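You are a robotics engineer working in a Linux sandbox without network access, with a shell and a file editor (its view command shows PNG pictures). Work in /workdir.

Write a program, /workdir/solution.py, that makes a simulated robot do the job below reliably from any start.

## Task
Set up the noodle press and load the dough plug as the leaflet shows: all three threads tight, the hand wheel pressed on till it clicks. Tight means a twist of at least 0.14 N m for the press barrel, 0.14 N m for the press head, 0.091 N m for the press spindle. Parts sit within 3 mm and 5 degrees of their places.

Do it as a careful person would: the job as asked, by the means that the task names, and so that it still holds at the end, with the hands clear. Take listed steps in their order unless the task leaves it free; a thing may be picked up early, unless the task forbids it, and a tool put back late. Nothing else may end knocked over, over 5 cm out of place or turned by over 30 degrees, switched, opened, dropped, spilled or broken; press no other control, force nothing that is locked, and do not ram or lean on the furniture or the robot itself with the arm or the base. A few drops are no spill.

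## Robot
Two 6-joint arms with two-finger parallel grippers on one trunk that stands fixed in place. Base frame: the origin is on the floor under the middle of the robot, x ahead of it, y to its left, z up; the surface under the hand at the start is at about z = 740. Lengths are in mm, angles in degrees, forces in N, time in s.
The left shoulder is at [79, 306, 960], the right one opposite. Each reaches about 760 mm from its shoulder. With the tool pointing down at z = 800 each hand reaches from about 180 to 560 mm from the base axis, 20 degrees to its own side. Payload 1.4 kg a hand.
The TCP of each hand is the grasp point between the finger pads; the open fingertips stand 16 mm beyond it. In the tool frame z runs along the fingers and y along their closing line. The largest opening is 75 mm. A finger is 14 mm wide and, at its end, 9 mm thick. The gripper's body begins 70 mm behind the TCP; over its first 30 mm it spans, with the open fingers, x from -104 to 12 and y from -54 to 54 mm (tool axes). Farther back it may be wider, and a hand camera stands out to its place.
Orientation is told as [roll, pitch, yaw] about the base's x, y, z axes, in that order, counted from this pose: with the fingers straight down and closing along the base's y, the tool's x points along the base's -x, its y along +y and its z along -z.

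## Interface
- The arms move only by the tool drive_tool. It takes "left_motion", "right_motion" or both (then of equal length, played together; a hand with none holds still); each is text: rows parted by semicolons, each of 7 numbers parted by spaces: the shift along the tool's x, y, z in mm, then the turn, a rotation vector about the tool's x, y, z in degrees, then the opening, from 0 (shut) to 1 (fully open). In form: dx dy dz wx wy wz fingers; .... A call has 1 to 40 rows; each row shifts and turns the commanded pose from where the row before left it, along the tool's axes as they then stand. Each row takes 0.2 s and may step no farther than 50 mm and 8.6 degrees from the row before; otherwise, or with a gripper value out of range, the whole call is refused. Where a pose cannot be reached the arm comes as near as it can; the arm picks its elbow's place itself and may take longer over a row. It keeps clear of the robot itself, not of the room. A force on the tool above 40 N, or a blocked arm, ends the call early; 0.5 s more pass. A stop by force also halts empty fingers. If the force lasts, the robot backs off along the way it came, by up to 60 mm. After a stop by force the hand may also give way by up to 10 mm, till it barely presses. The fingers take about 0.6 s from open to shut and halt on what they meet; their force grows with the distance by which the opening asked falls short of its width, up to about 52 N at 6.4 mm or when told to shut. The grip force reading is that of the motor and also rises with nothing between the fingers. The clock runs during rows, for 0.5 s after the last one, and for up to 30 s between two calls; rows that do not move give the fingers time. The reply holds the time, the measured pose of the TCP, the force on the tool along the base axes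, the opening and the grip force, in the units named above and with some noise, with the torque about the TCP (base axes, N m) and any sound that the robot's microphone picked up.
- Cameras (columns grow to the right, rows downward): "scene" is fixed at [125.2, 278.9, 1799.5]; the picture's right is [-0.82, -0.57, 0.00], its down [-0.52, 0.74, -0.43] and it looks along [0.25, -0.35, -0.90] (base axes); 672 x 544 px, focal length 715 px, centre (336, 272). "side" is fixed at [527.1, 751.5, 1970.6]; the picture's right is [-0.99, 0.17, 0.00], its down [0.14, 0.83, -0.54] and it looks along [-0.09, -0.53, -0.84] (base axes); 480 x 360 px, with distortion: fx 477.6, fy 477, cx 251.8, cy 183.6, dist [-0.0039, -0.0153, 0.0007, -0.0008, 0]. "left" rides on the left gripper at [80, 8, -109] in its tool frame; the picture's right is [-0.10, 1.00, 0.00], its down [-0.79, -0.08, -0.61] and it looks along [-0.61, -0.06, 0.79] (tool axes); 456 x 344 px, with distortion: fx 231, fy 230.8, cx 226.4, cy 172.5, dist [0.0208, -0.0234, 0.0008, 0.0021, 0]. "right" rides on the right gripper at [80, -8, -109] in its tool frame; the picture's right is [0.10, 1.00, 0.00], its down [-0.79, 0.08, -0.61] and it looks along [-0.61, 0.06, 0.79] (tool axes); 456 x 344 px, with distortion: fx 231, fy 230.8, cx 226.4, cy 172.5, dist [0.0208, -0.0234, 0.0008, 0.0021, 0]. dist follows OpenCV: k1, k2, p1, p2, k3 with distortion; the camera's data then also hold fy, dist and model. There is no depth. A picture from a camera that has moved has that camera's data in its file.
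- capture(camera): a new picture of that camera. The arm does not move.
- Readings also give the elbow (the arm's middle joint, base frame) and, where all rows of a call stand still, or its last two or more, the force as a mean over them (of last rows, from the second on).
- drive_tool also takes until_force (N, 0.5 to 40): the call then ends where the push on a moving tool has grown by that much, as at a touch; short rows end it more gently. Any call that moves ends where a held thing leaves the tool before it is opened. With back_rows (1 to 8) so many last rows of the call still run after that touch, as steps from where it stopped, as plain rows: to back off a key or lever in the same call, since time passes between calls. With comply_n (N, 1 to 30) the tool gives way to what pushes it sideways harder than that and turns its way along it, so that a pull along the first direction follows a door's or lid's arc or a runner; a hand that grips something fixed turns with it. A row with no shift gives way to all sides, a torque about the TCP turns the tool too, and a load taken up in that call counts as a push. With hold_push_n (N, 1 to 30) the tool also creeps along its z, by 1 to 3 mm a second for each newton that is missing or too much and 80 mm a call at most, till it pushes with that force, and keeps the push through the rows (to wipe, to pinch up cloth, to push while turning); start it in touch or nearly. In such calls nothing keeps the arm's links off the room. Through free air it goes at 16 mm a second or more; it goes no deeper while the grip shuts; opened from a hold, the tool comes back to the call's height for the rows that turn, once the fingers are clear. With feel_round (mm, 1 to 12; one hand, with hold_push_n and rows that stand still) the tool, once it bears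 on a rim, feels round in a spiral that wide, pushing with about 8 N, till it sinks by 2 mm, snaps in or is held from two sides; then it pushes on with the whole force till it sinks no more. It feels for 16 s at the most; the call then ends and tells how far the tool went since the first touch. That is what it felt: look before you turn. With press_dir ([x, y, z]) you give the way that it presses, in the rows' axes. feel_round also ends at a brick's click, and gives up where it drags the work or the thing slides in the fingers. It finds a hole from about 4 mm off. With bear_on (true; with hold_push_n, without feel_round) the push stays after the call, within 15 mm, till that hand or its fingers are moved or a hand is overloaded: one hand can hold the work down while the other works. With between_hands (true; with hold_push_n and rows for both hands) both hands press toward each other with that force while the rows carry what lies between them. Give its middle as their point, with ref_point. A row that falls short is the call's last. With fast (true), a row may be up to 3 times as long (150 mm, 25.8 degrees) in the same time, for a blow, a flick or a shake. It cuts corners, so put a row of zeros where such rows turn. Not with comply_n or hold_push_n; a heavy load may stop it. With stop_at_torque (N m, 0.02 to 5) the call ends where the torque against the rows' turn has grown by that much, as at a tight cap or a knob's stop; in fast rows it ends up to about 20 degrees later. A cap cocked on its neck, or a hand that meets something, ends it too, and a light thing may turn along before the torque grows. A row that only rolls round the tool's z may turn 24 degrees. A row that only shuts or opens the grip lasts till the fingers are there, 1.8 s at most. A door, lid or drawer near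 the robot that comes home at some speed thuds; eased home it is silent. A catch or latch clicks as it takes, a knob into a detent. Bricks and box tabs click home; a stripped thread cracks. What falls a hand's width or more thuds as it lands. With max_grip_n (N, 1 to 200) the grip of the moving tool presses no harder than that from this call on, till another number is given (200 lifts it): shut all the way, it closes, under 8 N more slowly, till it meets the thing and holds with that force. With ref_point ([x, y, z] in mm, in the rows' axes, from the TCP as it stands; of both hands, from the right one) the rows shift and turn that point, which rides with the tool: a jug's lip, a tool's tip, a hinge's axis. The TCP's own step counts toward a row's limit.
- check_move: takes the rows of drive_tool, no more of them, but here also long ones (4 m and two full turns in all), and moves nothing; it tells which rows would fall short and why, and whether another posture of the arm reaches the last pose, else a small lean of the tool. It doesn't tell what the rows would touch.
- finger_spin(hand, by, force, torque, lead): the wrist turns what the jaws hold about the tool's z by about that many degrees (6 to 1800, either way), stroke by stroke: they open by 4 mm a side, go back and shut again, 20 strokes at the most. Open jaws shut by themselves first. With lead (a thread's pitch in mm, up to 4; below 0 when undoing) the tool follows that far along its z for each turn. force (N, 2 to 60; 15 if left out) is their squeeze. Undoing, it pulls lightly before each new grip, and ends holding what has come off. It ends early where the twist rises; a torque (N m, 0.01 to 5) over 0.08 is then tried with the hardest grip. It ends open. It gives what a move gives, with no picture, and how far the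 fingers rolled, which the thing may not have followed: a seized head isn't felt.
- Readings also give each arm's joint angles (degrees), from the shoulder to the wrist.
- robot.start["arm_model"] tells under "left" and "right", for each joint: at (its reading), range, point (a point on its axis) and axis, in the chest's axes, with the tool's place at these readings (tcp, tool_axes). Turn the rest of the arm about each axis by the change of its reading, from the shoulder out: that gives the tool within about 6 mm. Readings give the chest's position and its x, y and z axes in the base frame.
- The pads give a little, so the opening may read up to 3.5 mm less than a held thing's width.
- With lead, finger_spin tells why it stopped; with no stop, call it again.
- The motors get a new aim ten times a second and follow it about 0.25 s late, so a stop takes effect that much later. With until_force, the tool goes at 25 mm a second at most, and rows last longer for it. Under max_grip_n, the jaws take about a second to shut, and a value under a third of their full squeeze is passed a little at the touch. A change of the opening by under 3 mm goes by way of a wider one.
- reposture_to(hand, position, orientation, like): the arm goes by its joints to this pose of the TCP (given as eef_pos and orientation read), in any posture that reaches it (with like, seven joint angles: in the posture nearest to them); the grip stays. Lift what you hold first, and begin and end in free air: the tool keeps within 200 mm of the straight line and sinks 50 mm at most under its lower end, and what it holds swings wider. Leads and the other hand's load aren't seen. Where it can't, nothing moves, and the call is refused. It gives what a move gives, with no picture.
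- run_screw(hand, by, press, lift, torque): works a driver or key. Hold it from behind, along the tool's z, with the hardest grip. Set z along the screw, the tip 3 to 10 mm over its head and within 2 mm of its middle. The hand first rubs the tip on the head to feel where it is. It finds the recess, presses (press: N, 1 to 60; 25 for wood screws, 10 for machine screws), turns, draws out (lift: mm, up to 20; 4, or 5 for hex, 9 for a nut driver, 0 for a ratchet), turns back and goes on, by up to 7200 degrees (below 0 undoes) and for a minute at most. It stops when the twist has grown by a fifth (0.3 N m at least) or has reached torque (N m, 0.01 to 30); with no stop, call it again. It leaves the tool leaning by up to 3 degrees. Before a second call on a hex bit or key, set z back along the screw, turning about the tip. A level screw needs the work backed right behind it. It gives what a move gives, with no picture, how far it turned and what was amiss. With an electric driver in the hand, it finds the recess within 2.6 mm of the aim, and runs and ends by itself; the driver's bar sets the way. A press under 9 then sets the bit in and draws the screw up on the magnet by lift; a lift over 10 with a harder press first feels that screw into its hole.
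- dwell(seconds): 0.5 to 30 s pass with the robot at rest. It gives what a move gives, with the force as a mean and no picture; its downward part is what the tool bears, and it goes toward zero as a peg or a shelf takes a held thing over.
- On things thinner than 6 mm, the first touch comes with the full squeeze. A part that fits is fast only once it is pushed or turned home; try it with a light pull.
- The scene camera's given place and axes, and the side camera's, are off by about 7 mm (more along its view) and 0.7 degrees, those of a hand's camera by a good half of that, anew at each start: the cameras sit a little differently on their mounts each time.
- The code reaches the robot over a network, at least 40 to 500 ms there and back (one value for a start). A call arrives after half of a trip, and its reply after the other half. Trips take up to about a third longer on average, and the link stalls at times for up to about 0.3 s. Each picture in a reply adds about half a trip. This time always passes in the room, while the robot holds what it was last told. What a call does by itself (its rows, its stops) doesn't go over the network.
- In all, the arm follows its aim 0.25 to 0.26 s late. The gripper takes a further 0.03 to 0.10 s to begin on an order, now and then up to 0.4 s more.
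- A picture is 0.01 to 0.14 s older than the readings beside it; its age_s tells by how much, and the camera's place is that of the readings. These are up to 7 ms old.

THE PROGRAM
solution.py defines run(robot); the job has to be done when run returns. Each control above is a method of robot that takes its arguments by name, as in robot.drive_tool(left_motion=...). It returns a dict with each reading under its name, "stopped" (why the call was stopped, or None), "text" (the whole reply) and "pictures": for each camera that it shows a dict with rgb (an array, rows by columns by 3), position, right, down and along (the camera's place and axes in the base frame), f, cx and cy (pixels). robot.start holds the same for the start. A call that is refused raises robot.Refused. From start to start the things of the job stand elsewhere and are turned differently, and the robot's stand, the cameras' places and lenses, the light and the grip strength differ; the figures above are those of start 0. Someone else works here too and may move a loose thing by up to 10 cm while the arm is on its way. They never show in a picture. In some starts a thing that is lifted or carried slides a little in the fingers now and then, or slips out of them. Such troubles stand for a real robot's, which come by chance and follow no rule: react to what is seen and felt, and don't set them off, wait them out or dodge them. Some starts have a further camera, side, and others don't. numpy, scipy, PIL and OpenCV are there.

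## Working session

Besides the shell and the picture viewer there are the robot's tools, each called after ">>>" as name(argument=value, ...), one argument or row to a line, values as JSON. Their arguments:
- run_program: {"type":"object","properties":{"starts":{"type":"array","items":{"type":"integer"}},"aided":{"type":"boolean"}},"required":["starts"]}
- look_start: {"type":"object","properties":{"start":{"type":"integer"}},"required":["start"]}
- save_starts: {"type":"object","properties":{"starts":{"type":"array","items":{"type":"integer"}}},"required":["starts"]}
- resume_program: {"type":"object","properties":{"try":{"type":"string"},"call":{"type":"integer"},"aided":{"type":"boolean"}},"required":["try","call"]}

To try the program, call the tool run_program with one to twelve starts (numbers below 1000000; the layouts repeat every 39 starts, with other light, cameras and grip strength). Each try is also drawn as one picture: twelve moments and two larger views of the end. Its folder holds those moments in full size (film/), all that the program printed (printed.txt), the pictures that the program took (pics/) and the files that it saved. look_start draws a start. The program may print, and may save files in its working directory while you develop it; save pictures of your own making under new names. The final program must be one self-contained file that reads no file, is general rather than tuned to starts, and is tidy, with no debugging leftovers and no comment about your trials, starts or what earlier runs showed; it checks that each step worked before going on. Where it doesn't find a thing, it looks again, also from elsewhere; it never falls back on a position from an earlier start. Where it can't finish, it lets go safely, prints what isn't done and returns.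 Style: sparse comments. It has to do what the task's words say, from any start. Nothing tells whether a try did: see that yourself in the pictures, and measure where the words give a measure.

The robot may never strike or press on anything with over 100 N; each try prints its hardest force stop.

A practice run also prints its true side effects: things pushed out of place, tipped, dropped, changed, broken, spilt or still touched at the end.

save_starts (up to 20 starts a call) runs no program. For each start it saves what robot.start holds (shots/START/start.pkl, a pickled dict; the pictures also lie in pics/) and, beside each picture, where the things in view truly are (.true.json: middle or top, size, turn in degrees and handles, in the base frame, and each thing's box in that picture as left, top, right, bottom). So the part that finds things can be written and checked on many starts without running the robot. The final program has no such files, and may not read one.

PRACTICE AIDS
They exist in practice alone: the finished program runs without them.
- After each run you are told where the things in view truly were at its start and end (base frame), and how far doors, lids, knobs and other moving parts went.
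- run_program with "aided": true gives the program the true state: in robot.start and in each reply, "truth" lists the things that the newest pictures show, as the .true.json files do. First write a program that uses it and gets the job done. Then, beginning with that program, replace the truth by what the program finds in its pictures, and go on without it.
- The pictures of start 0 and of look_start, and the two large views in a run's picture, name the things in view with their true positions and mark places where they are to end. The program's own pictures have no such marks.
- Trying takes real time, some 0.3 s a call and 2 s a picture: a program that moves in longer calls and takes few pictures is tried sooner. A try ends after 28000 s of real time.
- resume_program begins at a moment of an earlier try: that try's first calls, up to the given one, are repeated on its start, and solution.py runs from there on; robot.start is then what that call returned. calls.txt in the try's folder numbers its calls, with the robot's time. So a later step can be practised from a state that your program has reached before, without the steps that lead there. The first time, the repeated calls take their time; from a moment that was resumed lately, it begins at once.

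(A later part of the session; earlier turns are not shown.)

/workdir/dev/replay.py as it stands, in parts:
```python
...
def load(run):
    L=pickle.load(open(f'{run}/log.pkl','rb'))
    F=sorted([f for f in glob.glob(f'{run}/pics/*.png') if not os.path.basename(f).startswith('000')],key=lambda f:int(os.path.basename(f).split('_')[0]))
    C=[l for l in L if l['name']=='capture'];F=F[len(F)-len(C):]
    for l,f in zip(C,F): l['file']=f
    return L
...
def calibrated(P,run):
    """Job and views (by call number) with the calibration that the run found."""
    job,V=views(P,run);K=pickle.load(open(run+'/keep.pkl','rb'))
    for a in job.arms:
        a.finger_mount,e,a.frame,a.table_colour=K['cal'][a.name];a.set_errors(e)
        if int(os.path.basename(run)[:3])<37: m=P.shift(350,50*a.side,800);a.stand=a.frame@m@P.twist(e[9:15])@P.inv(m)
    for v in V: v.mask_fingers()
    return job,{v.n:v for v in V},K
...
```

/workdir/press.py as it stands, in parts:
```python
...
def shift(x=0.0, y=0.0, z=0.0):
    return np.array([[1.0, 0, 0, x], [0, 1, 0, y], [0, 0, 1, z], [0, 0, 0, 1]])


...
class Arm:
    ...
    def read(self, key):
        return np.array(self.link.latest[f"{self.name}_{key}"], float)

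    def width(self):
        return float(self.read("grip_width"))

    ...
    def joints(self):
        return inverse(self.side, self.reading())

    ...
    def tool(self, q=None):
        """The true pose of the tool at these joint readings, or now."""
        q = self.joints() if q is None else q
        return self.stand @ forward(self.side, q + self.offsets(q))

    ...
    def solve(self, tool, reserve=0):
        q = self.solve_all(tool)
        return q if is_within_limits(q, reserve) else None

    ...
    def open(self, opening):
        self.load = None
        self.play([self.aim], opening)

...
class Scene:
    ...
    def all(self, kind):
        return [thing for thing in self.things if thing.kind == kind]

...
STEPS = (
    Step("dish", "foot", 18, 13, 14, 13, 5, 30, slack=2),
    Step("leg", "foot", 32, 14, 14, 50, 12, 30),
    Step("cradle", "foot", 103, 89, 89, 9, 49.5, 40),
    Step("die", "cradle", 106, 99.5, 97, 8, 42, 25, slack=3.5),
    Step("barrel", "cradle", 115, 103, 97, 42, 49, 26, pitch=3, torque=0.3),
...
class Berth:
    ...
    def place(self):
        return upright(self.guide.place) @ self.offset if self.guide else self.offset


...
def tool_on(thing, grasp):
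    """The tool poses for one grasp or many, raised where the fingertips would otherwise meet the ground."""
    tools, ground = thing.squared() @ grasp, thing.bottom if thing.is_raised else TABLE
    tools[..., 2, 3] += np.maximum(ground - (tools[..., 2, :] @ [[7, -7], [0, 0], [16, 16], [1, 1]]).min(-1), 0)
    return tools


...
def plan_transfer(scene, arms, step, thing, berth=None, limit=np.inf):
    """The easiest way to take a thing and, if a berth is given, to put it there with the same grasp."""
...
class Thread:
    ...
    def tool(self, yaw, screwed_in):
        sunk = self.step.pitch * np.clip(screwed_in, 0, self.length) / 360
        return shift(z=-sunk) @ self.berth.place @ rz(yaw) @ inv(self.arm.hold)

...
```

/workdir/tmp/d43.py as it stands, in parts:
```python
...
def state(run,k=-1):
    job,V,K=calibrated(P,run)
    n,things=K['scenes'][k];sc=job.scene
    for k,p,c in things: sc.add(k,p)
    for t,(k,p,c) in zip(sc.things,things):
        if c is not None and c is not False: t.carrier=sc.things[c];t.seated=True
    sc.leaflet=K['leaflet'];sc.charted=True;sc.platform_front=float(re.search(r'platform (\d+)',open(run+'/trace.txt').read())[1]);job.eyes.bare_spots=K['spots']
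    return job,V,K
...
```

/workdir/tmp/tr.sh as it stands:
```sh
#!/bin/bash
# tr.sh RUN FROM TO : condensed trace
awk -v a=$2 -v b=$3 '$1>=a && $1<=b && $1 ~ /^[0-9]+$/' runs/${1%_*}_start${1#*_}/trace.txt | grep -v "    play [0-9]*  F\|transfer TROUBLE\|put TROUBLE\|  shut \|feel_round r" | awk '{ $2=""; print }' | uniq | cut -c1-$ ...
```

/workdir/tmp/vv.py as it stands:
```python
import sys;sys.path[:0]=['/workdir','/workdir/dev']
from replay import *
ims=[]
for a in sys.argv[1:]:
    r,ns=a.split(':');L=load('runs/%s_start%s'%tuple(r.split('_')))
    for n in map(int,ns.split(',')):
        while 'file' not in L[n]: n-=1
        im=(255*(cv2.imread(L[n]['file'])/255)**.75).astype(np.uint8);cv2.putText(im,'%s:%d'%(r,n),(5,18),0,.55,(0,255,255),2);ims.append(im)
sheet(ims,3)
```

```bash
cd /workdir; awk '$1>=603 && $1<=622' runs/040_start64/trace.txt | cut -c1-230; cat src/e_scene.py
```

```text
 603 1361.9   examine q0.80/125 best0.81 of 449 0.76 [752.2 143.3 739.3] y-0 l2.3 cpu270
 603 1361.9   search !! True [752.2 143.3 739.3] y-0 l2.3 true[752 139 740] t0 err[0.2 4.3 -0.7] cpu270
 603 1361.9 fit_part ======== spindle cpu270
 606 1384.5   track spindle True q0.78/121 [752.8 142.2 737.9] y-0 l2.0 true[752 139 740] t0 err[0.8 3.2 -2.1]
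 613 1395.2   track spindle True q0.80/102 [752.4 144.3 738.3] y0 l1.8 true[752 139 740] t0 err[0.4 5.3 -1.7]
 617 1402.2   shut F[0 -1 1] Mz-0.01 w0.0 z791.2
 621 1407.1   track spindle False q0.19/122 [752.4 144.3 738.3] y0 l1.8 true[736 144 738] t90 err[16.4 0.3 0.3]
 621 1407.1 look_for !! spindle
# The scene

REACH = 720.0
TRAVEL_MARGINS = (22, 15, 9, 5)
SELF_MARGIN = 7.0  # the robot keeps its gripper this far from its platform, going by the readings
LEAFLET_HALF_WIDTH, LEAFLET_HEIGHT, LEAFLET_LEAN = 210.0, 265.0, 36.0
ROBOT_POSTS = np.array([[60, 300, 62, 800, 1000], [60, -300, 62, 800, 1000], [0, 0, 80, 800, 1600]], float)
PARKED_POSTS = np.array([[280, 415, 105, 980, 1400], [140, 345, 60, 1000, 1400]], float)


def to_platform(points, front=161):
    return (abs(points - [0, 0, 825]) - [front, 450, 32]).max(-1)


def to_posts(points, posts):
    """The distance from each point to each upright cylinder (x, y, radius, bottom, top)."""
    (x, y, z), (px, py, radii, low, high) = np.hsplit(points, 3), posts.T
    radial, axial = np.hypot(x - px, y - py) - radii, np.maximum(low - z, z - high)
    return np.where((radial > 0) & (axial > 0), np.hypot(radial, axial), np.maximum(radial, axial))


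class Thing:
    def __init__(self, kind, place, carrier=None):
        self.kind, self.shape, self.place, self.carrier = kind, SHAPES[kind], place, carrier
        self.guesses, self.failed_grasps, self.setbacks, self.doubted = [], [], 0, False
        self.seated, self.screwed_in = kind == "foot", 0.0

    @property
    def fitted(self):
        return self.seated and self.root().kind == "foot"

    @property
    def fallen(self):
        return lean(self.place) > 12

    @property
    def bottom(self):
        return apply(self.place, self.shape.hull)[:, 2].min()

    @property
    def is_raised(self):
        return self.bottom > TABLE + 3

    def root(self):
        return self.carrier.root() if self.carrier else self

    def squared(self):
        """Its place without the slight lean, or the turn about its own axis, that a picture may suggest."""
        if not self.fallen:
            return upright(self.place)
        if self.shape.period:
            return self.place
        return shift(*self.place[:3, 3]) @ rz(angle_of(*self.place[:2, 2])) @ ry(lean(self.place))

    def posts(self):
        """Upright cylinders (x, y, radius, bottom, top) that contain it."""
        x, y, r, low, high = self.shape.posts.T
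        if not self.fallen:
            bottoms = apply(self.place, np.c_[x, y, low])
            return np.c_[bottoms[:, :2], r, bottoms[:, 2], bottoms[:, 2] + high - low]
        return np.vstack([np.c_[centres[:, :2], r, centres[:, 2] - r, centres[:, 2] + r]
                          for z in np.linspace(low, high, 5) for centres in [apply(self.place, np.c_[x, y, z])]])


class Scene:
    """What is known to stand on the table. Till that is charted, all of its first 110 mm count as taken."""

    def __init__(self):
        self.things, self.leaflet, self.platform_front, self.charted = [], shift(480, 0, TABLE), 170.0, False
        self.low_walls, self.high_walls = np.array([-np.inf, -545.0]), np.array([700.0, 545.0])

    def make_room(self, place):
        """There may be a wall a hand's width beyond any part."""
        self.low_walls = np.minimum(self.low_walls, place[:2, 3] - 92)
        self.high_walls = np.maximum(self.high_walls, place[:2, 3] + 92)

    def add(self, kind, place, carrier=None):
        self.things.append(Thing(kind, place, carrier))
        if kind != "saucer":
            self.make_room(place)
        return self.things[-1]

    def all(self, kind):
        return [thing for thing in self.things if thing.kind == kind]

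    def move(self, thing, place):
        """Notes a thing's new place, and that of what it carries."""
        for rider in self.things:
            if rider.carrier is thing:
                self.move(rider, upright(place) @ inv(upright(thing.place)) @ rider.place)
        thing.place = place
        self.make_room(place)

    def posts(self, skip=None):
        return np.vstack([np.zeros((0, 5))] + [thing.posts() for thing in self.things if thing is not skip])

    def is_taken(self, place, radius, own=None):
        posts = np.vstack([np.zeros((0, 5))] + [thing.posts() for thing in self.things if thing.root() is not own
                                                and thing is not own])
        return (norm(posts[:, :2] - place[:2, 3]) < posts[:, 2] + radius).any()

    def can_rest(self, thing, place):
        """Whether a thing at this place would be clear of the others, with its weight borne."""
        skin = apply(place, thing.shape.skin)
        gaps = np.minimum(to_posts(skin, self.posts(thing)).min(1), skin[:, 2] - TABLE)
        if not -8 < gaps.min() < 5:
            return False
        footing = cv2.convexHull(np.float32(skin[gaps < max(gaps.min() + 3, 5), :2]))
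        return cv2.pointPolygonTest(footing, tuple(apply(place, [0, 0, thing.shape.height / 2])[:2]), True) > -10

    def is_open(self, points):
        """Which of the points lie clear of the leaflet, whose pictures look like the parts."""
        u, v, _ = np.moveaxis(apply(inv(self.leaflet), points), -1, 0)
        return (u < -4) | (abs(v) > LEAFLET_HALF_WIDTH)

    def hides(self, points, eye, _near=None):
        """Which of the points the platform hides from the eye."""
        return to_platform(np.linspace(eye, points, 30), self.platform_front).min(0) < 3

    def ledges(self, near, radius):
        """Closely spaced points around a place on which a fallen thing may lie."""
        steps = np.arange(-radius, radius, 3.0)
        points = np.stack(np.meshgrid(steps, steps), -1).reshape(-1, 2)
        points = points[norm(points) < radius] + near[:2, 3]
        points = points[(points[:, 0] > self.platform_front - 20) & (norm(abs(points) - [60, 300]) < REACH)]
        heights = np.full(len(points), TABLE)
        for x, y, r, low, high in self.posts():
            if low < TABLE + 40:
                heights = np.maximum(heights, np.round(high) * (norm(points - [x, y]) < r - 2))
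        points = np.c_[points, heights]
        return points[(heights < TABLE + 29) & self.is_open(points)]

    def gauge(self, arm, opening, skip=None, loaded=False, floor=TABLE - 5):
        """A function of the joints that tells how far the arm stays from everything."""
        rigid, gripper = hand_spheres(opening), hand_spheres(opening)[:-2]
        if loaded:
            rigid = np.vstack([rigid, np.pad(apply(arm.hold, arm.load.shape.hull), ((0, 0), (0, 1)))])
        posts = np.vstack([ROBOT_POSTS, PARKED_POSTS * [1, -arm.side, 1, 1, 1], self.posts(skip)])
        if skip and skip.fallen and not loaded:  # the fingertips may touch what it lies on
            posts[abs(posts[:, 4] - skip.bottom) < 6, 4] -= 6
        floor, half_width = (floor, LEAFLET_HALF_WIDTH) if self.charted else (TABLE + 95, np.inf)
        to_leaflet, (c, s) = inv(self.leaflet), cos_sin(LEAFLET_LEAN)

        def gap(q):
            spheres = np.vstack([rigid, forearm_spheres(arm.side, q)])
            centres = apply(arm.tool(q), spheres[:, :3])
            to_things = to_posts(centres, posts)
            to_things[len(rigid):, :len(ROBOT_POSTS)] = np.inf
            u, v, w = apply(to_leaflet, centres).T
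            to_board = np.max([w * s - u * c, abs(v) - half_width, w - LEAFLET_HEIGHT], 0)
            to_walls = np.minimum(centres[:, :2] - self.low_walls, self.high_walls - centres[:, :2]).min(1)
            nearest = np.min([to_things.min(1), to_board, to_platform(centres, self.platform_front), to_walls,
                              centres[:, 2] - floor], 0)
            as_read = to_platform(apply(forward(arm.side, q), gripper[:, :3])) - gripper[:, 3] - SELF_MARGIN
            return min((nearest - spheres[:, 3]).min(), as_read.min())

        return gap

    def travel(self, arm, goal, opening=None):
        """Takes the arm round all obstacles. A load goes straight up first, and more slowly."""
        gap = self.gauge(arm, max(arm.opening, opening or 0), arm.load, bool(arm.load), TABLE + 15)
        if arm.load:
            here, least = arm.tool(arm.aim), min(gap(arm.aim) - 1.5, 10)
            needed, height = ((arm.tool(goal) - here) @ arm.hold)[2, 3], 0
            while height < needed - 10:
                q = arm.solve(shift(z=height + 10) @ here, 2)
                if q is None or gap(q) < least:
                    break
                height += 10
            if height:
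                arm.rise(height, 11)
        stops = route(arm, arm.aim, goal, gap)
        arm.bias = np.zeros(6)
        arm.follow([row for a, b in zip(stops, stops[1:])
                    for row in arm.paced(np.linspace(a, b, 9), 25 if arm.load else 40)] + [goal] * 3, opening)

    def park(self, arm):
        goal = arm.reach(arm.base @ rz(28 * arm.side) @ shift(215, 0, 1000) @ hand(0))
        if norm(goal - arm.aim) > 12:
            self.travel(arm, goal)


def route(arm, start, goal, gap):
    """Joint readings from start to goal, between which the arm can move straight in its joints."""
    ends = [(arm.tool(q)[:3, 3], gap(q) - 1.5) for q in (start, goal)]
    detours = [q + [0, -back, fold, back - fold + pitch, 0, 0] for q in (start, (start + goal) / 2, goal)
               for back in (0, 7, 15, 25, 40, 55) for fold in (-40, -22, -10, 0, 12, 28) for pitch in (0, -25)]
    detours += [arm.solve_all(shift(z=up) @ arm.tool(q) @ shift(z=-back)) for q in (start, goal)
                for up, back in itertools.product((0, 30, 70, 120, 180), (0, 40))]
    random = np.random.default_rng(0)
    for margin in TRAVEL_MARGINS:
        def is_clear(q):
            here = arm.tool(q)[:3, 3]
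            return gap(q) > min(margin, *(room + margin * norm(here - end) / 150 for end, room in ends))

        nodes = [start, goal] + [q for q in detours if is_within_limits(q) and is_clear(q)]
        path = shortest_path(np.array(nodes), is_clear)
        if path is not None:
            return path
        detours += [q + random.normal(0, 20, 6) for q in (start, goal) for _ in range(40)]
    raise Trouble("there is no free way")


def shortest_path(nodes, is_clear):
    """From the first node to the second. An edge is checked only once a path would use it."""
    lengths = norm((nodes[:, None] - nodes) * [7, 7, 6, 4, 3, 2])
    costs, checked = lengths + 60, set()
    for _ in range(1500):
        before = dijkstra(costs, indices=1, return_predecessors=True)[1]
        if before[0] < 0:
            break
        path = [0]
        while path[-1] != 1:
            path.append(before[path[-1]])
        for a, b in (edge for edge in zip(path, path[1:]) if edge not in checked):
            shares = sorted(np.linspace(0, 1, int(lengths[a, b] / 14) + 3)[1:-1], key=lambda share: abs(share - 0.5))
            if not all(is_clear(nodes[a] + share * (nodes[b] - nodes[a])) for share in shares):
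                costs[a, b] = costs[b, a] = 0
                break
            checked.add((a, b))
        else:
            return nodes[path]
    return None
```

```bash
cd /workdir; python tmp/vv.py 040_64:606,613,621,623,643,662; sed -n '604,624p' runs/040_start64/calls.txt | cut -c1-220; cat dev/replay.py | head -60; cat tmp/d43.py
```

```text
604 1379.6 s drive_tool
605 1384.5 s drive_tool
606 1384.6 s capture
607 1386.3 s drive_tool
608 1388.8 s drive_tool
609 1390.4 s drive_tool
610 1392.0 s drive_tool
611 1393.6 s drive_tool
612 1395.2 s drive_tool
613 1395.2 s capture
614 1397.0 s drive_tool
615 1398.6 s drive_tool
616 1401.2 s drive_tool
617 1402.2 s drive_tool
618 1403.1 s drive_tool
619 1405.1 s drive_tool
620 1407.1 s drive_tool
621 1407.2 s capture
622 1410.1 s drive_tool
623 1410.2 s capture
624 1412.7 s drive_tool
import pickle,glob,os,cv2,numpy as np
def load(run):
    L=pickle.load(open(f'{run}/log.pkl','rb'))
    F=sorted([f for f in glob.glob(f'{run}/pics/*.png') if not os.path.basename(f).startswith('000')],key=lambda f:int(os.path.basename(f).split('_')[0]))
    C=[l for l in L if l['name']=='capture'];F=F[len(F)-len(C):]
    for l,f in zip(C,F): l['file']=f
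    return L
def reply(l):
    r=dict(l['r'])
    if 'file' in l:
        c=l['k']['camera'];r['pictures']={c:{**r['pictures'][c],'rgb':cv2.imread(l['file'])[:,:,::-1].copy()}}
    return r
class End(Exception): pass
class Replay:
    class Refused(Exception): pass
    def __init__(s,run): s.L=load(run);s.start=s.L[0]['r'];s.i=0
    def __getattr__(s,name):
        def f(**k):
            s.i+=1
            if s.i>=len(s.L) or s.L[s.i]['name']!=name: raise End(s.i)
            return reply(s.L[s.i])
        return f
def views(P,run):
    """Job and all views of a logged run, without running the program."""
    R=Replay(run);job=P.Job(R);V=[]
    for i,l in enumerate(R.L):
        if 'left_eef_pos' in l['r']: job.link.latest=l['r']
        if 'file' in l:
            c=l['k']['camera'];a=[a for a in job.arms if a.name==c][0];v=P.View(a,reply(l)['pictures'][c]);v.truth=l['r'].get('truth');v.n=i;V.append(v)
    return job,V
def calibrated(P,run):
    """Job and views (by call number) with the calibration that the run found."""
    job,V=views(P,run);K=pickle.load(open(run+'/keep.pkl','rb'))
    for a in job.arms:
        a.finger_mount,e,a.frame,a.table_colour=K['cal'][a.name];a.set_errors(e)
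        if int(os.path.basename(run)[:3])<37: m=P.shift(350,50*a.side,800);a.stand=a.frame@m@P.twist(e[9:15])@P.inv(m)
    for v in V: v.mask_fingers()
    return job,{v.n:v for v in V},K
def drawn(v,items,zoom=4,size=440,box=None):
    im=cv2.resize((255*(v.rgb[:,:,::-1]/255)**.7).astype(np.uint8),None,fx=zoom,fy=zoom,interpolation=cv2.INTER_CUBIC);pts=[]
    for (shape,at),col in zip(items,[(0,0,255),(0,255,0),(255,0,0),(255,0,255),(0,255,255)]*9):
        px=v.outline(shape,at)[1];pts+=list(px)
        for u,w in px: cv2.circle(im,(int((u+.5)*zoom),int((w+.5)*zoom)),2,col,-1)
    if pts:
        c=(np.min(pts,0)+np.max(pts,0))/2;r=box or max(45,(np.max(pts,0)-np.min(pts,0)).max()/2+10);c=np.clip(c,r,None)
        im=im[int((c[1]-r)*zoom):int((c[1]+r)*zoom),int((c[0]-r)*zoom):int((c[0]+r)*zoom)]
    im=cv2.resize(im,None,fx=size/max(im.shape),fy=size/max(im.shape),interpolation=cv2.INTER_AREA)
    out=np.zeros((size,size,3),np.uint8);out[:im.shape[0],:im.shape[1]]=im[:size,:size];cv2.putText(out,str(v.n),(5,18),0,.6,(0,255,255),2);return out
def sheet(ims,cols=3):
    ims=list(ims)
    while len(ims)%cols and len(ims)>cols: ims.append(0*ims[0])
    cv2.imwrite('/workdir/tmp/m.png',np.vstack([np.hstack(ims[i:i+cols]) for i in range(0,len(ims),cols)]))
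import sys,time;sys.path[:0]=['/workdir','/workdir/dev','/workdir/tmp']
import press as P,numpy as np,re
from replay import *
np.set_printoptions(suppress=True,precision=1,linewidth=200)
def state(run,k=-1):
    job,V,K=calibrated(P,run)
    n,things=K['scenes'][k];sc=job.scene
    for k,p,c in things: sc.add(k,p)
    for t,(k,p,c) in zip(sc.things,things):
        if c is not None and c is not False: t.carrier=sc.things[c];t.seated=True
    sc.leaflet=K['leaflet'];sc.charted=True;sc.platform_front=float(re.search(r'platform (\d+)',open(run+'/trace.txt').read())[1]);job.eyes.bare_spots=K['spots']
    return job,V,K
if __name__=='__main__':
  job,V,K=state('runs/038_start43');sc=job.scene
  step=P.STEPS[4];thing=sc.all('barrel')[0];print(thing.place[:3,3],sc.platform_front)
  arm=job.arms[0]
  G=P.grasps(step,P.TILTS);options=P.turns(15)[:,None]@G
  tools=P.tool_on(thing,options)
  q=arm.solve_all(np.stack([tools,P.shift(z=38)@tools,tools@P.shift(z=-step.clearance-10)],-3))
  gap=sc.gauge(arm,step.width+15,thing);R=[]
  for i in range(24):
    for j in range(options.shape[1]):
        if P.is_within_limits(q[i,j,0],-3): R.append(([round(gap(x),1) for x in q[i,j]],i*15,round(P.angle_of(-G[j][2,2],G[j][0,2])),q[i,j,0],q[i,j,2]))
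  for r in sorted(R,key=lambda r:-min(r[0][0],r[0][2]))[:10]: print(*r)
```

View /workdir/tmp/m.png

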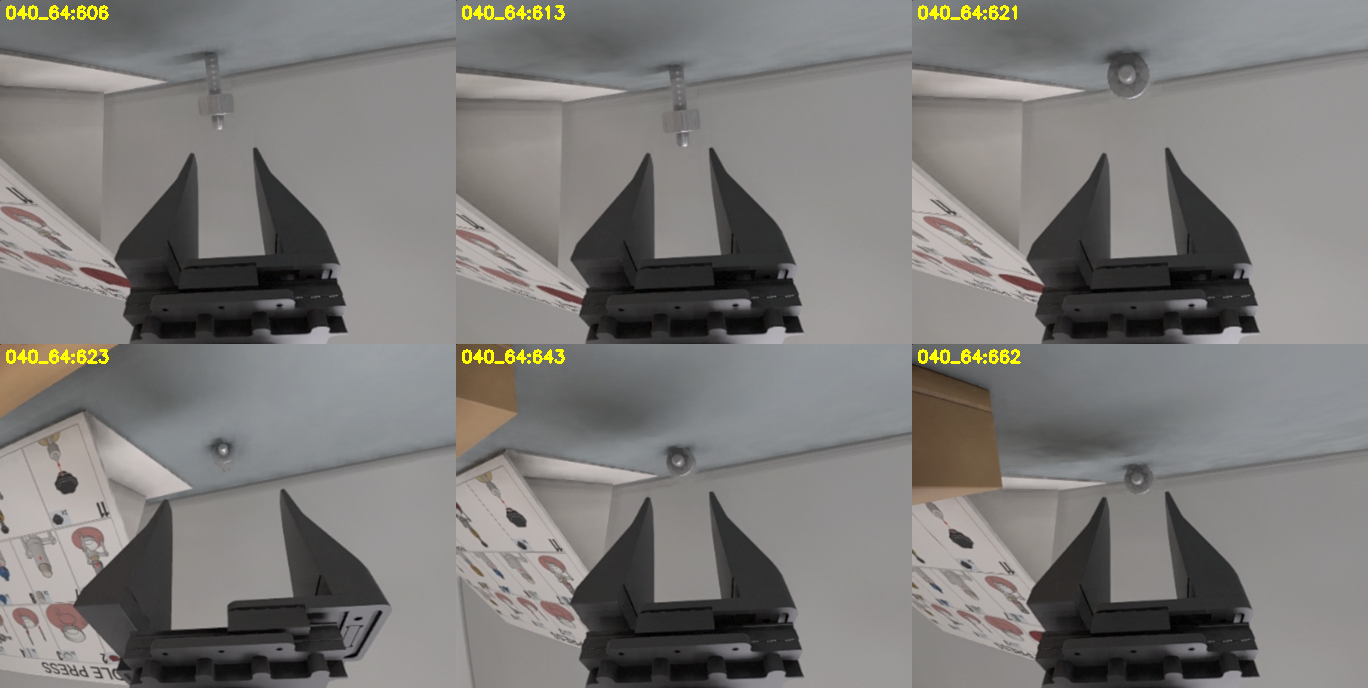

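```bash
cd /workdir; cat > tmp/d64.py <<'E'
from d43 import *
run='runs/040_start64'
job,V,K=calibrated(P,run)
print([(n,len(t)) for n,t in K['scenes']])
k=[i for i,(n,t) in enumerate(K['scenes']) if n<=603][-1]
job,V,K=state(run,k);sc=job.scene
L=load(run)
arm=job.arms[1]
print(arm.errors)
for n in range(605,622):
    job.link.latest=L[n]['r']
    T=arm.tool();print(n,L[n]['name'],'tcp',T[:3,3],'pad',(T@P.PAD)[:3,3],'z',100*T[:3,2],'q',arm.joints(),'w',arm.width(),'F',arm.read('contact_force'),[ (t['centre'],t['tilt']) for t in L[n]['r'].get('truth',{}).get('things',[]) if 'spindle' in t['name']] if isinstance(L[n]['r'].get('truth'),dict) else [(t['centre'],t['tilt']) for t in L[n]['r'].get('truth',[]) if 'spindle' in t['name']])
th=sc.all('spindle')[0];print(th.place[:3,3])
th.place=P.shift(752.4,144.3,738.3)
for st in (P.STEPS[8],P.BY_THE_STUB):
    p=P.plan_transfer(sc,job.arms,st,th)
    print(p.cost,p.arm and p.arm.name, p.arm and (P.tool_on(th,p.grasp)[:3,3],100*P.tool_on(th,p.grasp)[:3,2],p.arm.solve(P.tool_on(th,p.grasp))))
E
python tmp/d64.py
```

```text
[(158, 14), (186, 14), (219, 14), (250, 14), (290, 14), (320, 14), (346, 14), (402, 14), (430, 14), (463, 14), (603, 15)]
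[-0.   1.2 -0.7 -3.9 -0.4  1.9 -0.2 -0.1 -0.   0.1  0.1 -2.  -0.5 -0.8  0.  -0.1 -0.1 -1.  -0.  -0.  -0. ]
605 drive_tool tcp [708.2 158.7 817.2] pad [716.2 156.6 813.5] z [ 88.3 -22.8 -41.1] q [ 12.1  65.8  64.1 -11.7  87.9  -3.5] w 38.8 F [-2.   1.5  0.1] [([752.0, 139.0, 767.0], 0)]Traceback (most recent call last):
  File "/workdir/tmp/d64.py", line 12, in <module>
    T=arm.tool();print(n,L[n]['name'],'tcp',T[:3,3],'pad',(T@P.PAD)[:3,3],'z',100*T[:3,2],'q',arm.joints(),'w',arm.width(),'F',arm.read('contact_force'),[ (t['centre'],t['tilt']) for t in L[n]['r'].get('truth',{}).get('things',[]) if 'spindle' in t['name']] if isinstance(L[n]['r'].get('truth'),dict) else [(t['centre'],t['tilt']) for t in L[n]['r'].get('truth',[]) if 'spindle' in t['name']])
  File "/workdir/press.py", line 593, in tool
    q = self.joints() if q is None else q
        ~~~~~~~~~~~^^
  File "/workdir/press.py", line 577, in joints
    return inverse(self.side, self.reading())
                              ~~~~~~~~~~~~^^
  File "/workdir/press.py", line 573, in reading
    roll, pitch, yaw = self.read("orientation")
                       ~~~~~~~~~^^^^^^^^^^^^^^^
  File "/workdir/press.py", line 567, in read
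    return np.array(self.link.latest[f"{self.name}_{key}"], float)
                    ~~~~~~~~~~~~~~~~^^^^^^^^^^^^^^^^^^^^^^
KeyError: 'left_orientation'
```

```bash
cd /workdir; sed -i "s/^    job.link.latest=L\[n\]\['r'\]/    if 'left_orientation' not in L[n]['r']: continue\n    job.link.latest=L[n]['r']/" tmp/d64.py; python tmp/d64.py
```

```text
[(158, 14), (186, 14), (219, 14), (250, 14), (290, 14), (320, 14), (346, 14), (402, 14), (430, 14), (463, 14), (603, 15)]
[-0.   1.2 -0.7 -3.9 -0.4  1.9 -0.2 -0.1 -0.   0.1  0.1 -2.  -0.5 -0.8  0.  -0.1 -0.1 -1.  -0.  -0.  -0. ]
605 drive_tool tcp [708.2 158.7 817.2] pad [716.2 156.6 813.5] z [ 88.3 -22.8 -41.1] q [ 12.1  65.8  64.1 -11.7  87.9  -3.5] w 38.8 F [-2.   1.5  0.1] [([752.0, 139.0, 767.0], 0)]
607 drive_tool tcp [723.5 154.  810.2] pad [731.5 152.  806.5] z [ 88.5 -23.  -40.5] q [12.2 71.  55.4 -8.6 87.9 -3.5] w 38.8 F [-2.1  1.2  1.6] [([752.0, 139.0, 767.0], 0)]
608 drive_tool tcp [723.2 151.9 806.9] pad [731.1 149.8 803.3] z [ 88.3 -23.  -40.9] q [12.5 71.6 54.8 -8.3 88.1 -3.6] w 38.8 F [ 0.8 -0.7 -0.5] [([752.0, 139.0, 767.0], 0)]
609 drive_tool tcp [721.8 152.2 804.5] pad [729.7 150.1 800.8] z [ 88.4 -23.1 -40.6] q [12.4 71.4 55.9 -9.4 88.  -3.4] w 38.8 F [ 1.5 -1.1  0.4] [([752.0, 139.0, 767.0], 0)]
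610 drive_tool tcp [721.1 151.4 804. ] pad [729.  149.4 800.3] z [ 88.3 -23.1 -40.8] q [12.5 71.3 56.1 -9.4 88.1 -3.4] w 38.8 F [ 3.8 -0.8 -0.8] [([752.0, 139.0, 767.0], 0)]
611 drive_tool tcp [721.  150.9 804.5] pad [728.9 148.7 800.8] z [ 88.1 -24.1 -40.8] q [12.4 71.3 56.  -9.2 87.4 -3.4] w 38.8 F [ 2.6 -1.2 -1.7] [([752.0, 139.0, 767.0], 0)]
612 drive_tool tcp [721.5 150.7 805.2] pad [729.4 148.5 801.5] z [ 88.1 -24.1 -40.8] q [12.4 71.4 55.7 -9.  87.4 -3.4] w 38.8 F [-0.3 -0.7 -0.2] [([752.0, 139.0, 767.0], 0)]
614 drive_tool tcp [747.8 145.4 808.1] pad [755.8 143.2 804.6] z [ 88.7 -24.1 -39.4] q [12.4 81.3 35.   0.8 87.4 -3.4] w 38.8 F [ 7.9 -1.5 -0.2] [([752.0, 139.0, 767.0], 0)]
615 drive_tool tcp [743.4 146.1 793.9] pad [751.4 144.  790.2] z [ 88.  -23.6 -41.3] q [12.5 81.8 36.5  0.1 87.7 -3.3] w 38.8 F [-1.4  0.8  0. ] [([752.0, 139.0, 767.0], 0)]
616 drive_tool tcp [742.9 146.2 793.1] pad [750.9 144.1 789.4] z [ 88.  -23.6 -41.2] q [12.5 81.5 37.3 -0.5 87.7 -3.2] w 0.0 F [14.  -3.9 -2.8] [([736.0, 144.0, 753.0], 90)]
617 drive_tool tcp [742.2 146.5 791.2] pad [750.1 144.4 787.5] z [ 87.9 -23.6 -41.5] q [12.4 81.6 37.5 -0.6 87.7 -3.2] w 0.0 F [ 0.4 -0.8  0.6] [([736.0, 144.0, 753.0], 90)]
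618 drive_tool tcp [742.7 146.8 791.7] pad [750.6 144.7 787.9] z [ 87.8 -23.6 -41.6] q [12.4 81.8 36.8 -0.  87.6 -3.2] w 39.0 F [-0.3  0.6  0.8] [([736.0, 144.0, 753.0], 90)]
619 drive_tool tcp [708.8 154.7 790.9] pad [716.6 152.6 786.9] z [ 86.7 -23.3 -44. ] q [ 12.3  69.9  60.5 -10.4  87.6  -3.2] w 39.0 F [-3.7  1.6 -0.8] [([736.0, 144.0, 753.0], 90)]
620 drive_tool tcp [707.2 157.6 808.6] pad [715.1 155.5 804.9] z [ 87.9 -23.3 -41.6] q [ 12.1  66.8  64.  -12.2  87.6  -3.6] w 39.0 F [ 2.5 -1.2 -0.9] [([736.0, 144.0, 753.0], 90)]
[752.2 143.3 739.3]
inf None None
18.644204660187143 left (array([744.5, 146.4, 796.7]), array([ 88.2, -23.6, -40.7]), array([12.4, 81.6, 36.6, -0.2, 87.7, -3.4]))
```

```bash
cd /workdir; python - <<'E'
import json,glob,numpy as np
R=[]
for s in range(39):
    fs=glob.glob(f'shots/{s}/pics/000_scene.true.json')
    if not fs: print('no',s); continue
    T=json.load(open(fs[0]))['things']
    rack=[t for t in T if 'rack' in t['name'] or 'block' in t['name'] or 'stand' in t['name']]
    legs=[t for t in T if 'leg' in t['name'] and t not in rack]
    out=''
    if rack:
        r=rack[0];a=np.radians(r['yaw']);out=sorted(round(float((np.array(l['centre'][:2])-r['centre'][:2])@[np.cos(a),np.sin(a)])) for l in legs)
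    far=sorted(((round(min(np.hypot(t['centre'][0]-60,t['centre'][1]-300*k) for k in (1,-1))),t['name'].split()[-1]) for t in T if t['name'].split()[-1] in 'dish leg cradle die plug piston barrel head spindle wheel'.split()),reverse=True)[:2]
    print(s,out,far)
E
```

```text
0  [(530, 'leg'), (526, 'leg')]
1 [-74, -25, 25] [(520, 'barrel'), (507, 'head')]
2  [(598, 'spindle'), (559, 'wheel')]
3 [-75, -25, 24] [(476, 'die'), (428, 'head')]
4 [-75, -24, 25] [(461, 'wheel'), (423, 'spindle')]
5  [(534, 'piston'), (494, 'spindle')]
6  [(529, 'leg'), (522, 'head')]
7  [(508, 'wheel'), (455, 'leg')]
8  [(633, 'spindle'), (608, 'head')]
9  [(612, 'spindle'), (605, 'piston')]
10  [(438, 'wheel'), (424, 'barrel')]
11  [(536, 'barrel'), (525, 'spindle')]
12  [(510, 'barrel'), (503, 'spindle')]
13  [(539, 'piston'), (515, 'wheel')]
14  [(432, 'plug'), (408, 'leg')]
15  [(571, 'head'), (568, 'spindle')]
16  [(565, 'leg'), (551, 'spindle')]
17  [(551, 'spindle'), (496, 'wheel')]
18  [(620, 'plug'), (579, 'leg')]
19  [(480, 'barrel'), (439, 'leg')]
20  [(529, 'die'), (517, 'spindle')]
21  [(557, 'piston'), (553, 'spindle')]
22 [-74, -24, 25] [(481, 'dish'), (465, 'die')]
23 [-75, -25, 25] [(491, 'wheel'), (459, 'spindle')]
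24  [(573, 'spindle'), (524, 'leg')]
25  [(710, 'spindle'), (560, 'leg')]
26  [(465, 'head'), (457, 'spindle')]
27  [(459, 'leg'), (451, 'piston')]
28 [-75, -25, 25] [(486, 'wheel'), (472, 'barrel')]
29  [(595, 'piston'), (552, 'spindle')]
30 [-74, -25, 25] [(470, 'spindle'), (439, 'piston')]
31 [-75, -25, 25] [(697, 'spindle'), (556, 'wheel')]
32  [(448, 'spindle'), (448, 'head')]
33 [-74, -25, 25] [(463, 'wheel'), (421, 'leg')]
34  [(561, 'leg'), (559, 'wheel')]
35  [(541, 'spindle'), (520, 'leg')]
36  [(512, 'spindle'), (471, 'die')]
37  [(557, 'piston'), (554, 'spindle')]
38  [(545, 'spindle'), (501, 'plug')]
```

```bash
cd /workdir; cat dev/hook.py; cat dev/drops.py; cat dev/ed.py; cat build.py; tmp/tr.sh 040_84 195 242 190
```

```text
# ---- development hook (not part of the final program) ----
import pickle, traceback, time
np.set_printoptions(suppress=True, precision=2, linewidth=200)
KEEP = {}
class Logged:
    def __init__(s, robot):
        s.robot, s.start, s.Refused, s.log = robot, robot.start, robot.Refused, []
        s.note('start', {}, robot.start)
    def note(s, name, k, r):
        s.log.append(dict(name=name, k=k, r={**r, 'pictures': {c: {a: b for a, b in p.items() if a != 'rgb' or name == 'start' and c in ('left', 'right')} for c, p in r.get('pictures', {}).items()}}))
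    def __getattr__(s, name):
        def f(**k):
            if len(s.log) > 1000: raise RuntimeError('practice cap')
            r = getattr(s.robot, name)(**k); s.note(name, k, r); return r
        return f
_run = run
def run(robot):
    L = KEEP['robot'] = Logged(robot); t0 = time.process_time()
    try: _run(L)
    except Exception: print(traceback.format_exc()[-1200:])
    finally:
        pickle.dump(L.log, open('log.pkl', 'wb'))
        pickle.dump({k: v for k, v in KEEP.items() if k not in ('robot', 'job')}, open('keep.pkl', 'wb'))
        print('cpu %.0f calls %d' % (time.process_time() - t0, len(L.log)))

# ---- practice harness: lets parts fall on purpose (not part of the final program) ----
_pick0 = Job.pick
_DROP = {}
def _pick(j, step, thing, berth):
    arm = _pick0(j, step, thing, berth)
    if not _DROP:
        rng = _DROP['rng'] = np.random.default_rng(int(abs(j.link.robot.start['right_contact_force'][0] * 977 + j.link.robot.start['left_eef_pos'][0] * 31)) + DROP_SEED)
        _DROP['kinds'] = list(rng.choice(DROP_KINDS, DROP_COUNT, replace=False)); TR('DROPS', _DROP['kinds'])
    rng = _DROP['rng']
    if step.kind in _DROP['kinds']:
        _DROP['kinds'].remove(step.kind)
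        gap = j.scene.gauge(arm, step.opening, thing, True); here = arm.tool(arm.aim)
        for k in range(200):
            ang = rng.uniform(30, 65) * rng.choice([-1, 1]) * (step.kind in RESTS) * (k < 150)
            goal = shift(*rng.normal(0, 8, 2), rng.uniform(5, 25)) @ here @ (ry(ang) if rng.random() < .6 else rx(ang * .8))
            Q = [arm.solve(blend(here, goal, s), 2) for s in (.3, .6, 1)]
            if all(q is not None and gap(q) > 4 for q in Q):
                arm.glide(goal, 10); break
        arm.play([arm.aim] * 4, step.opening); arm.play([arm.aim] * 2, 0)
        TR('DROP', step.kind, '%.0f' % ang)
        raise Trouble('the %s was let fall for practice' % step.kind)
    return arm
Job.pick = _pick
DROP_SEED, DROP_COUNT = 0, 4
DROP_KINDS = ['leg', 'die', 'barrel', 'plug', 'piston', 'head', 'spindle', 'wheel']
def sub(p,a,b,n=1):
    s=open(p).read();assert s.count(a)==n,(p,a,s.count(a));open(p,'w').write(s.replace(a,b))
def between(p,a,z,b):
    s=open(p).read();i=s.index(a);j=s.index(z,i) if z else len(s);open(p,'w').write(s[:i]+b+s[j:])
import glob,sys
src=''.join(open(f).read() for f in sorted(glob.glob('/workdir/src/*.py')))
open('/workdir/press.py','w').write(src)
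open('/workdir/solution.py','w').write(src+''.join(open('/workdir/dev/%s.py'%n).read() for n in sys.argv[1:]))
195  check q0.87/100 [0.1 0.4 -0.0 -0.9 0.2 0.0] true[365 -141 754] t0 err[-0.4 -1.0 -0.1]
195  fit_part ======== cradle cpu72
197  track cradle True q0.78/487 best0.78 of 4 [423.3 260.1 737.5] y3 l0.4 true[426 258 740] t0 err[-2.2 2.0 -2.5]
197  track rack True q0.90/168 [564.3 191.1 738.4] y93 l0.5 true[566 189 740] t0 err[-1.7 2.1 -1.6]
197  track spindle True q0.78/126 [436.9 98.4 739.9] y0 l0.2 true[439 97 740] t0 err[-2.1 1.4 -0.1]
201  track cradle True q0.76/480 best0.77 of 5 [422.6 260.2 737.8] y3 l0.5 true[426 258 740] t0 err[-2.9 2.1 -2.2]
205  take_hold left tilt35 q[5 24 138 -16 84 -8] left[1.9 0.0 -0.9 -0.1 0.2 -0.1]
207  load q0.73/446 best0.74 of 81 d [1.6 -0.1 -0.6 -0.5 0.1 -0.6] [418.3 261.5 768.2] y2 l1.3 true[421 259 769] t1 err[-2.2 2.0 -0.8]
207  put berth [363.1 -208.0 828.9] y89 l0.0
210  load q0.73/445 best0.73 of 81 d [-0.4 0.1 0.4 -0.1 -0.1 -0.0] [361.2 -204.5 878.2] y-31 l0.9 true[363 -207 876] t1 err[-1.7 2.0 2.2]
210  track foot True q0.89/114 [362.8 -207.5 739.5] y89 l0.2 true[363 -208 740] t0 err[-0.2 0.5 -0.5]
214  load q0.73/445 best0.73 of 81 d [0.0 0.0 -0.0 0.0 0.0 -0.0] [362.3 -207.4 852.1] y-31 l0.4 true[363 -210 851] t1 err[-0.5 2.1 1.1]
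214  track foot True q0.86/120 [363.2 -206.7 739.7] y89 l0.2 true[363 -208 740] t0 err[0.2 1.3 -0.3]
214  line_up (240, None) tilt35 q[60 56 48 42 96 11] bias[0.0 -0.4 -0.2 -0.4 0.2 -0.1]
235  sink !! False off[-0.7 0.7 6.8] F[-1 1 7] Mz0.08 w47.9 z862.3 true[363 -210 828] t8 err[-0.9 3.7 7.5]
239  load q0.52/441 best0.72 of 141 !! slid d [2.1 -0.0 -3.5 -0.4 -7.9 -3.3] [363.0 -204.6 870.4] y-35 l6.8 true[361 -207 864] t6 err[1.5 1.9 6.4]
239  track foot True q0.87/120 [365.0 -206.6 739.3] y89 l0.3 true[363 -208 740] t0 err[2.0 1.4 -0.7]
239  line_up TROUBLE the cradle cannot be brought to its place
239  recover !! cradle true[361 -207 864] t6 err[1.5 1.9 6.4]
240  put !! halt Step w50 [400.4 238.0 740.0] y0 l0.0
242  load q0.73/466 best0.73 of 81 d [0.1 -0.0 -0.2 0.1 0.4 0.1] [394.6 238.5 774.3] y0 l1.5 true[396 236 773] t2 err[-1.9 2.5 1.3]
```

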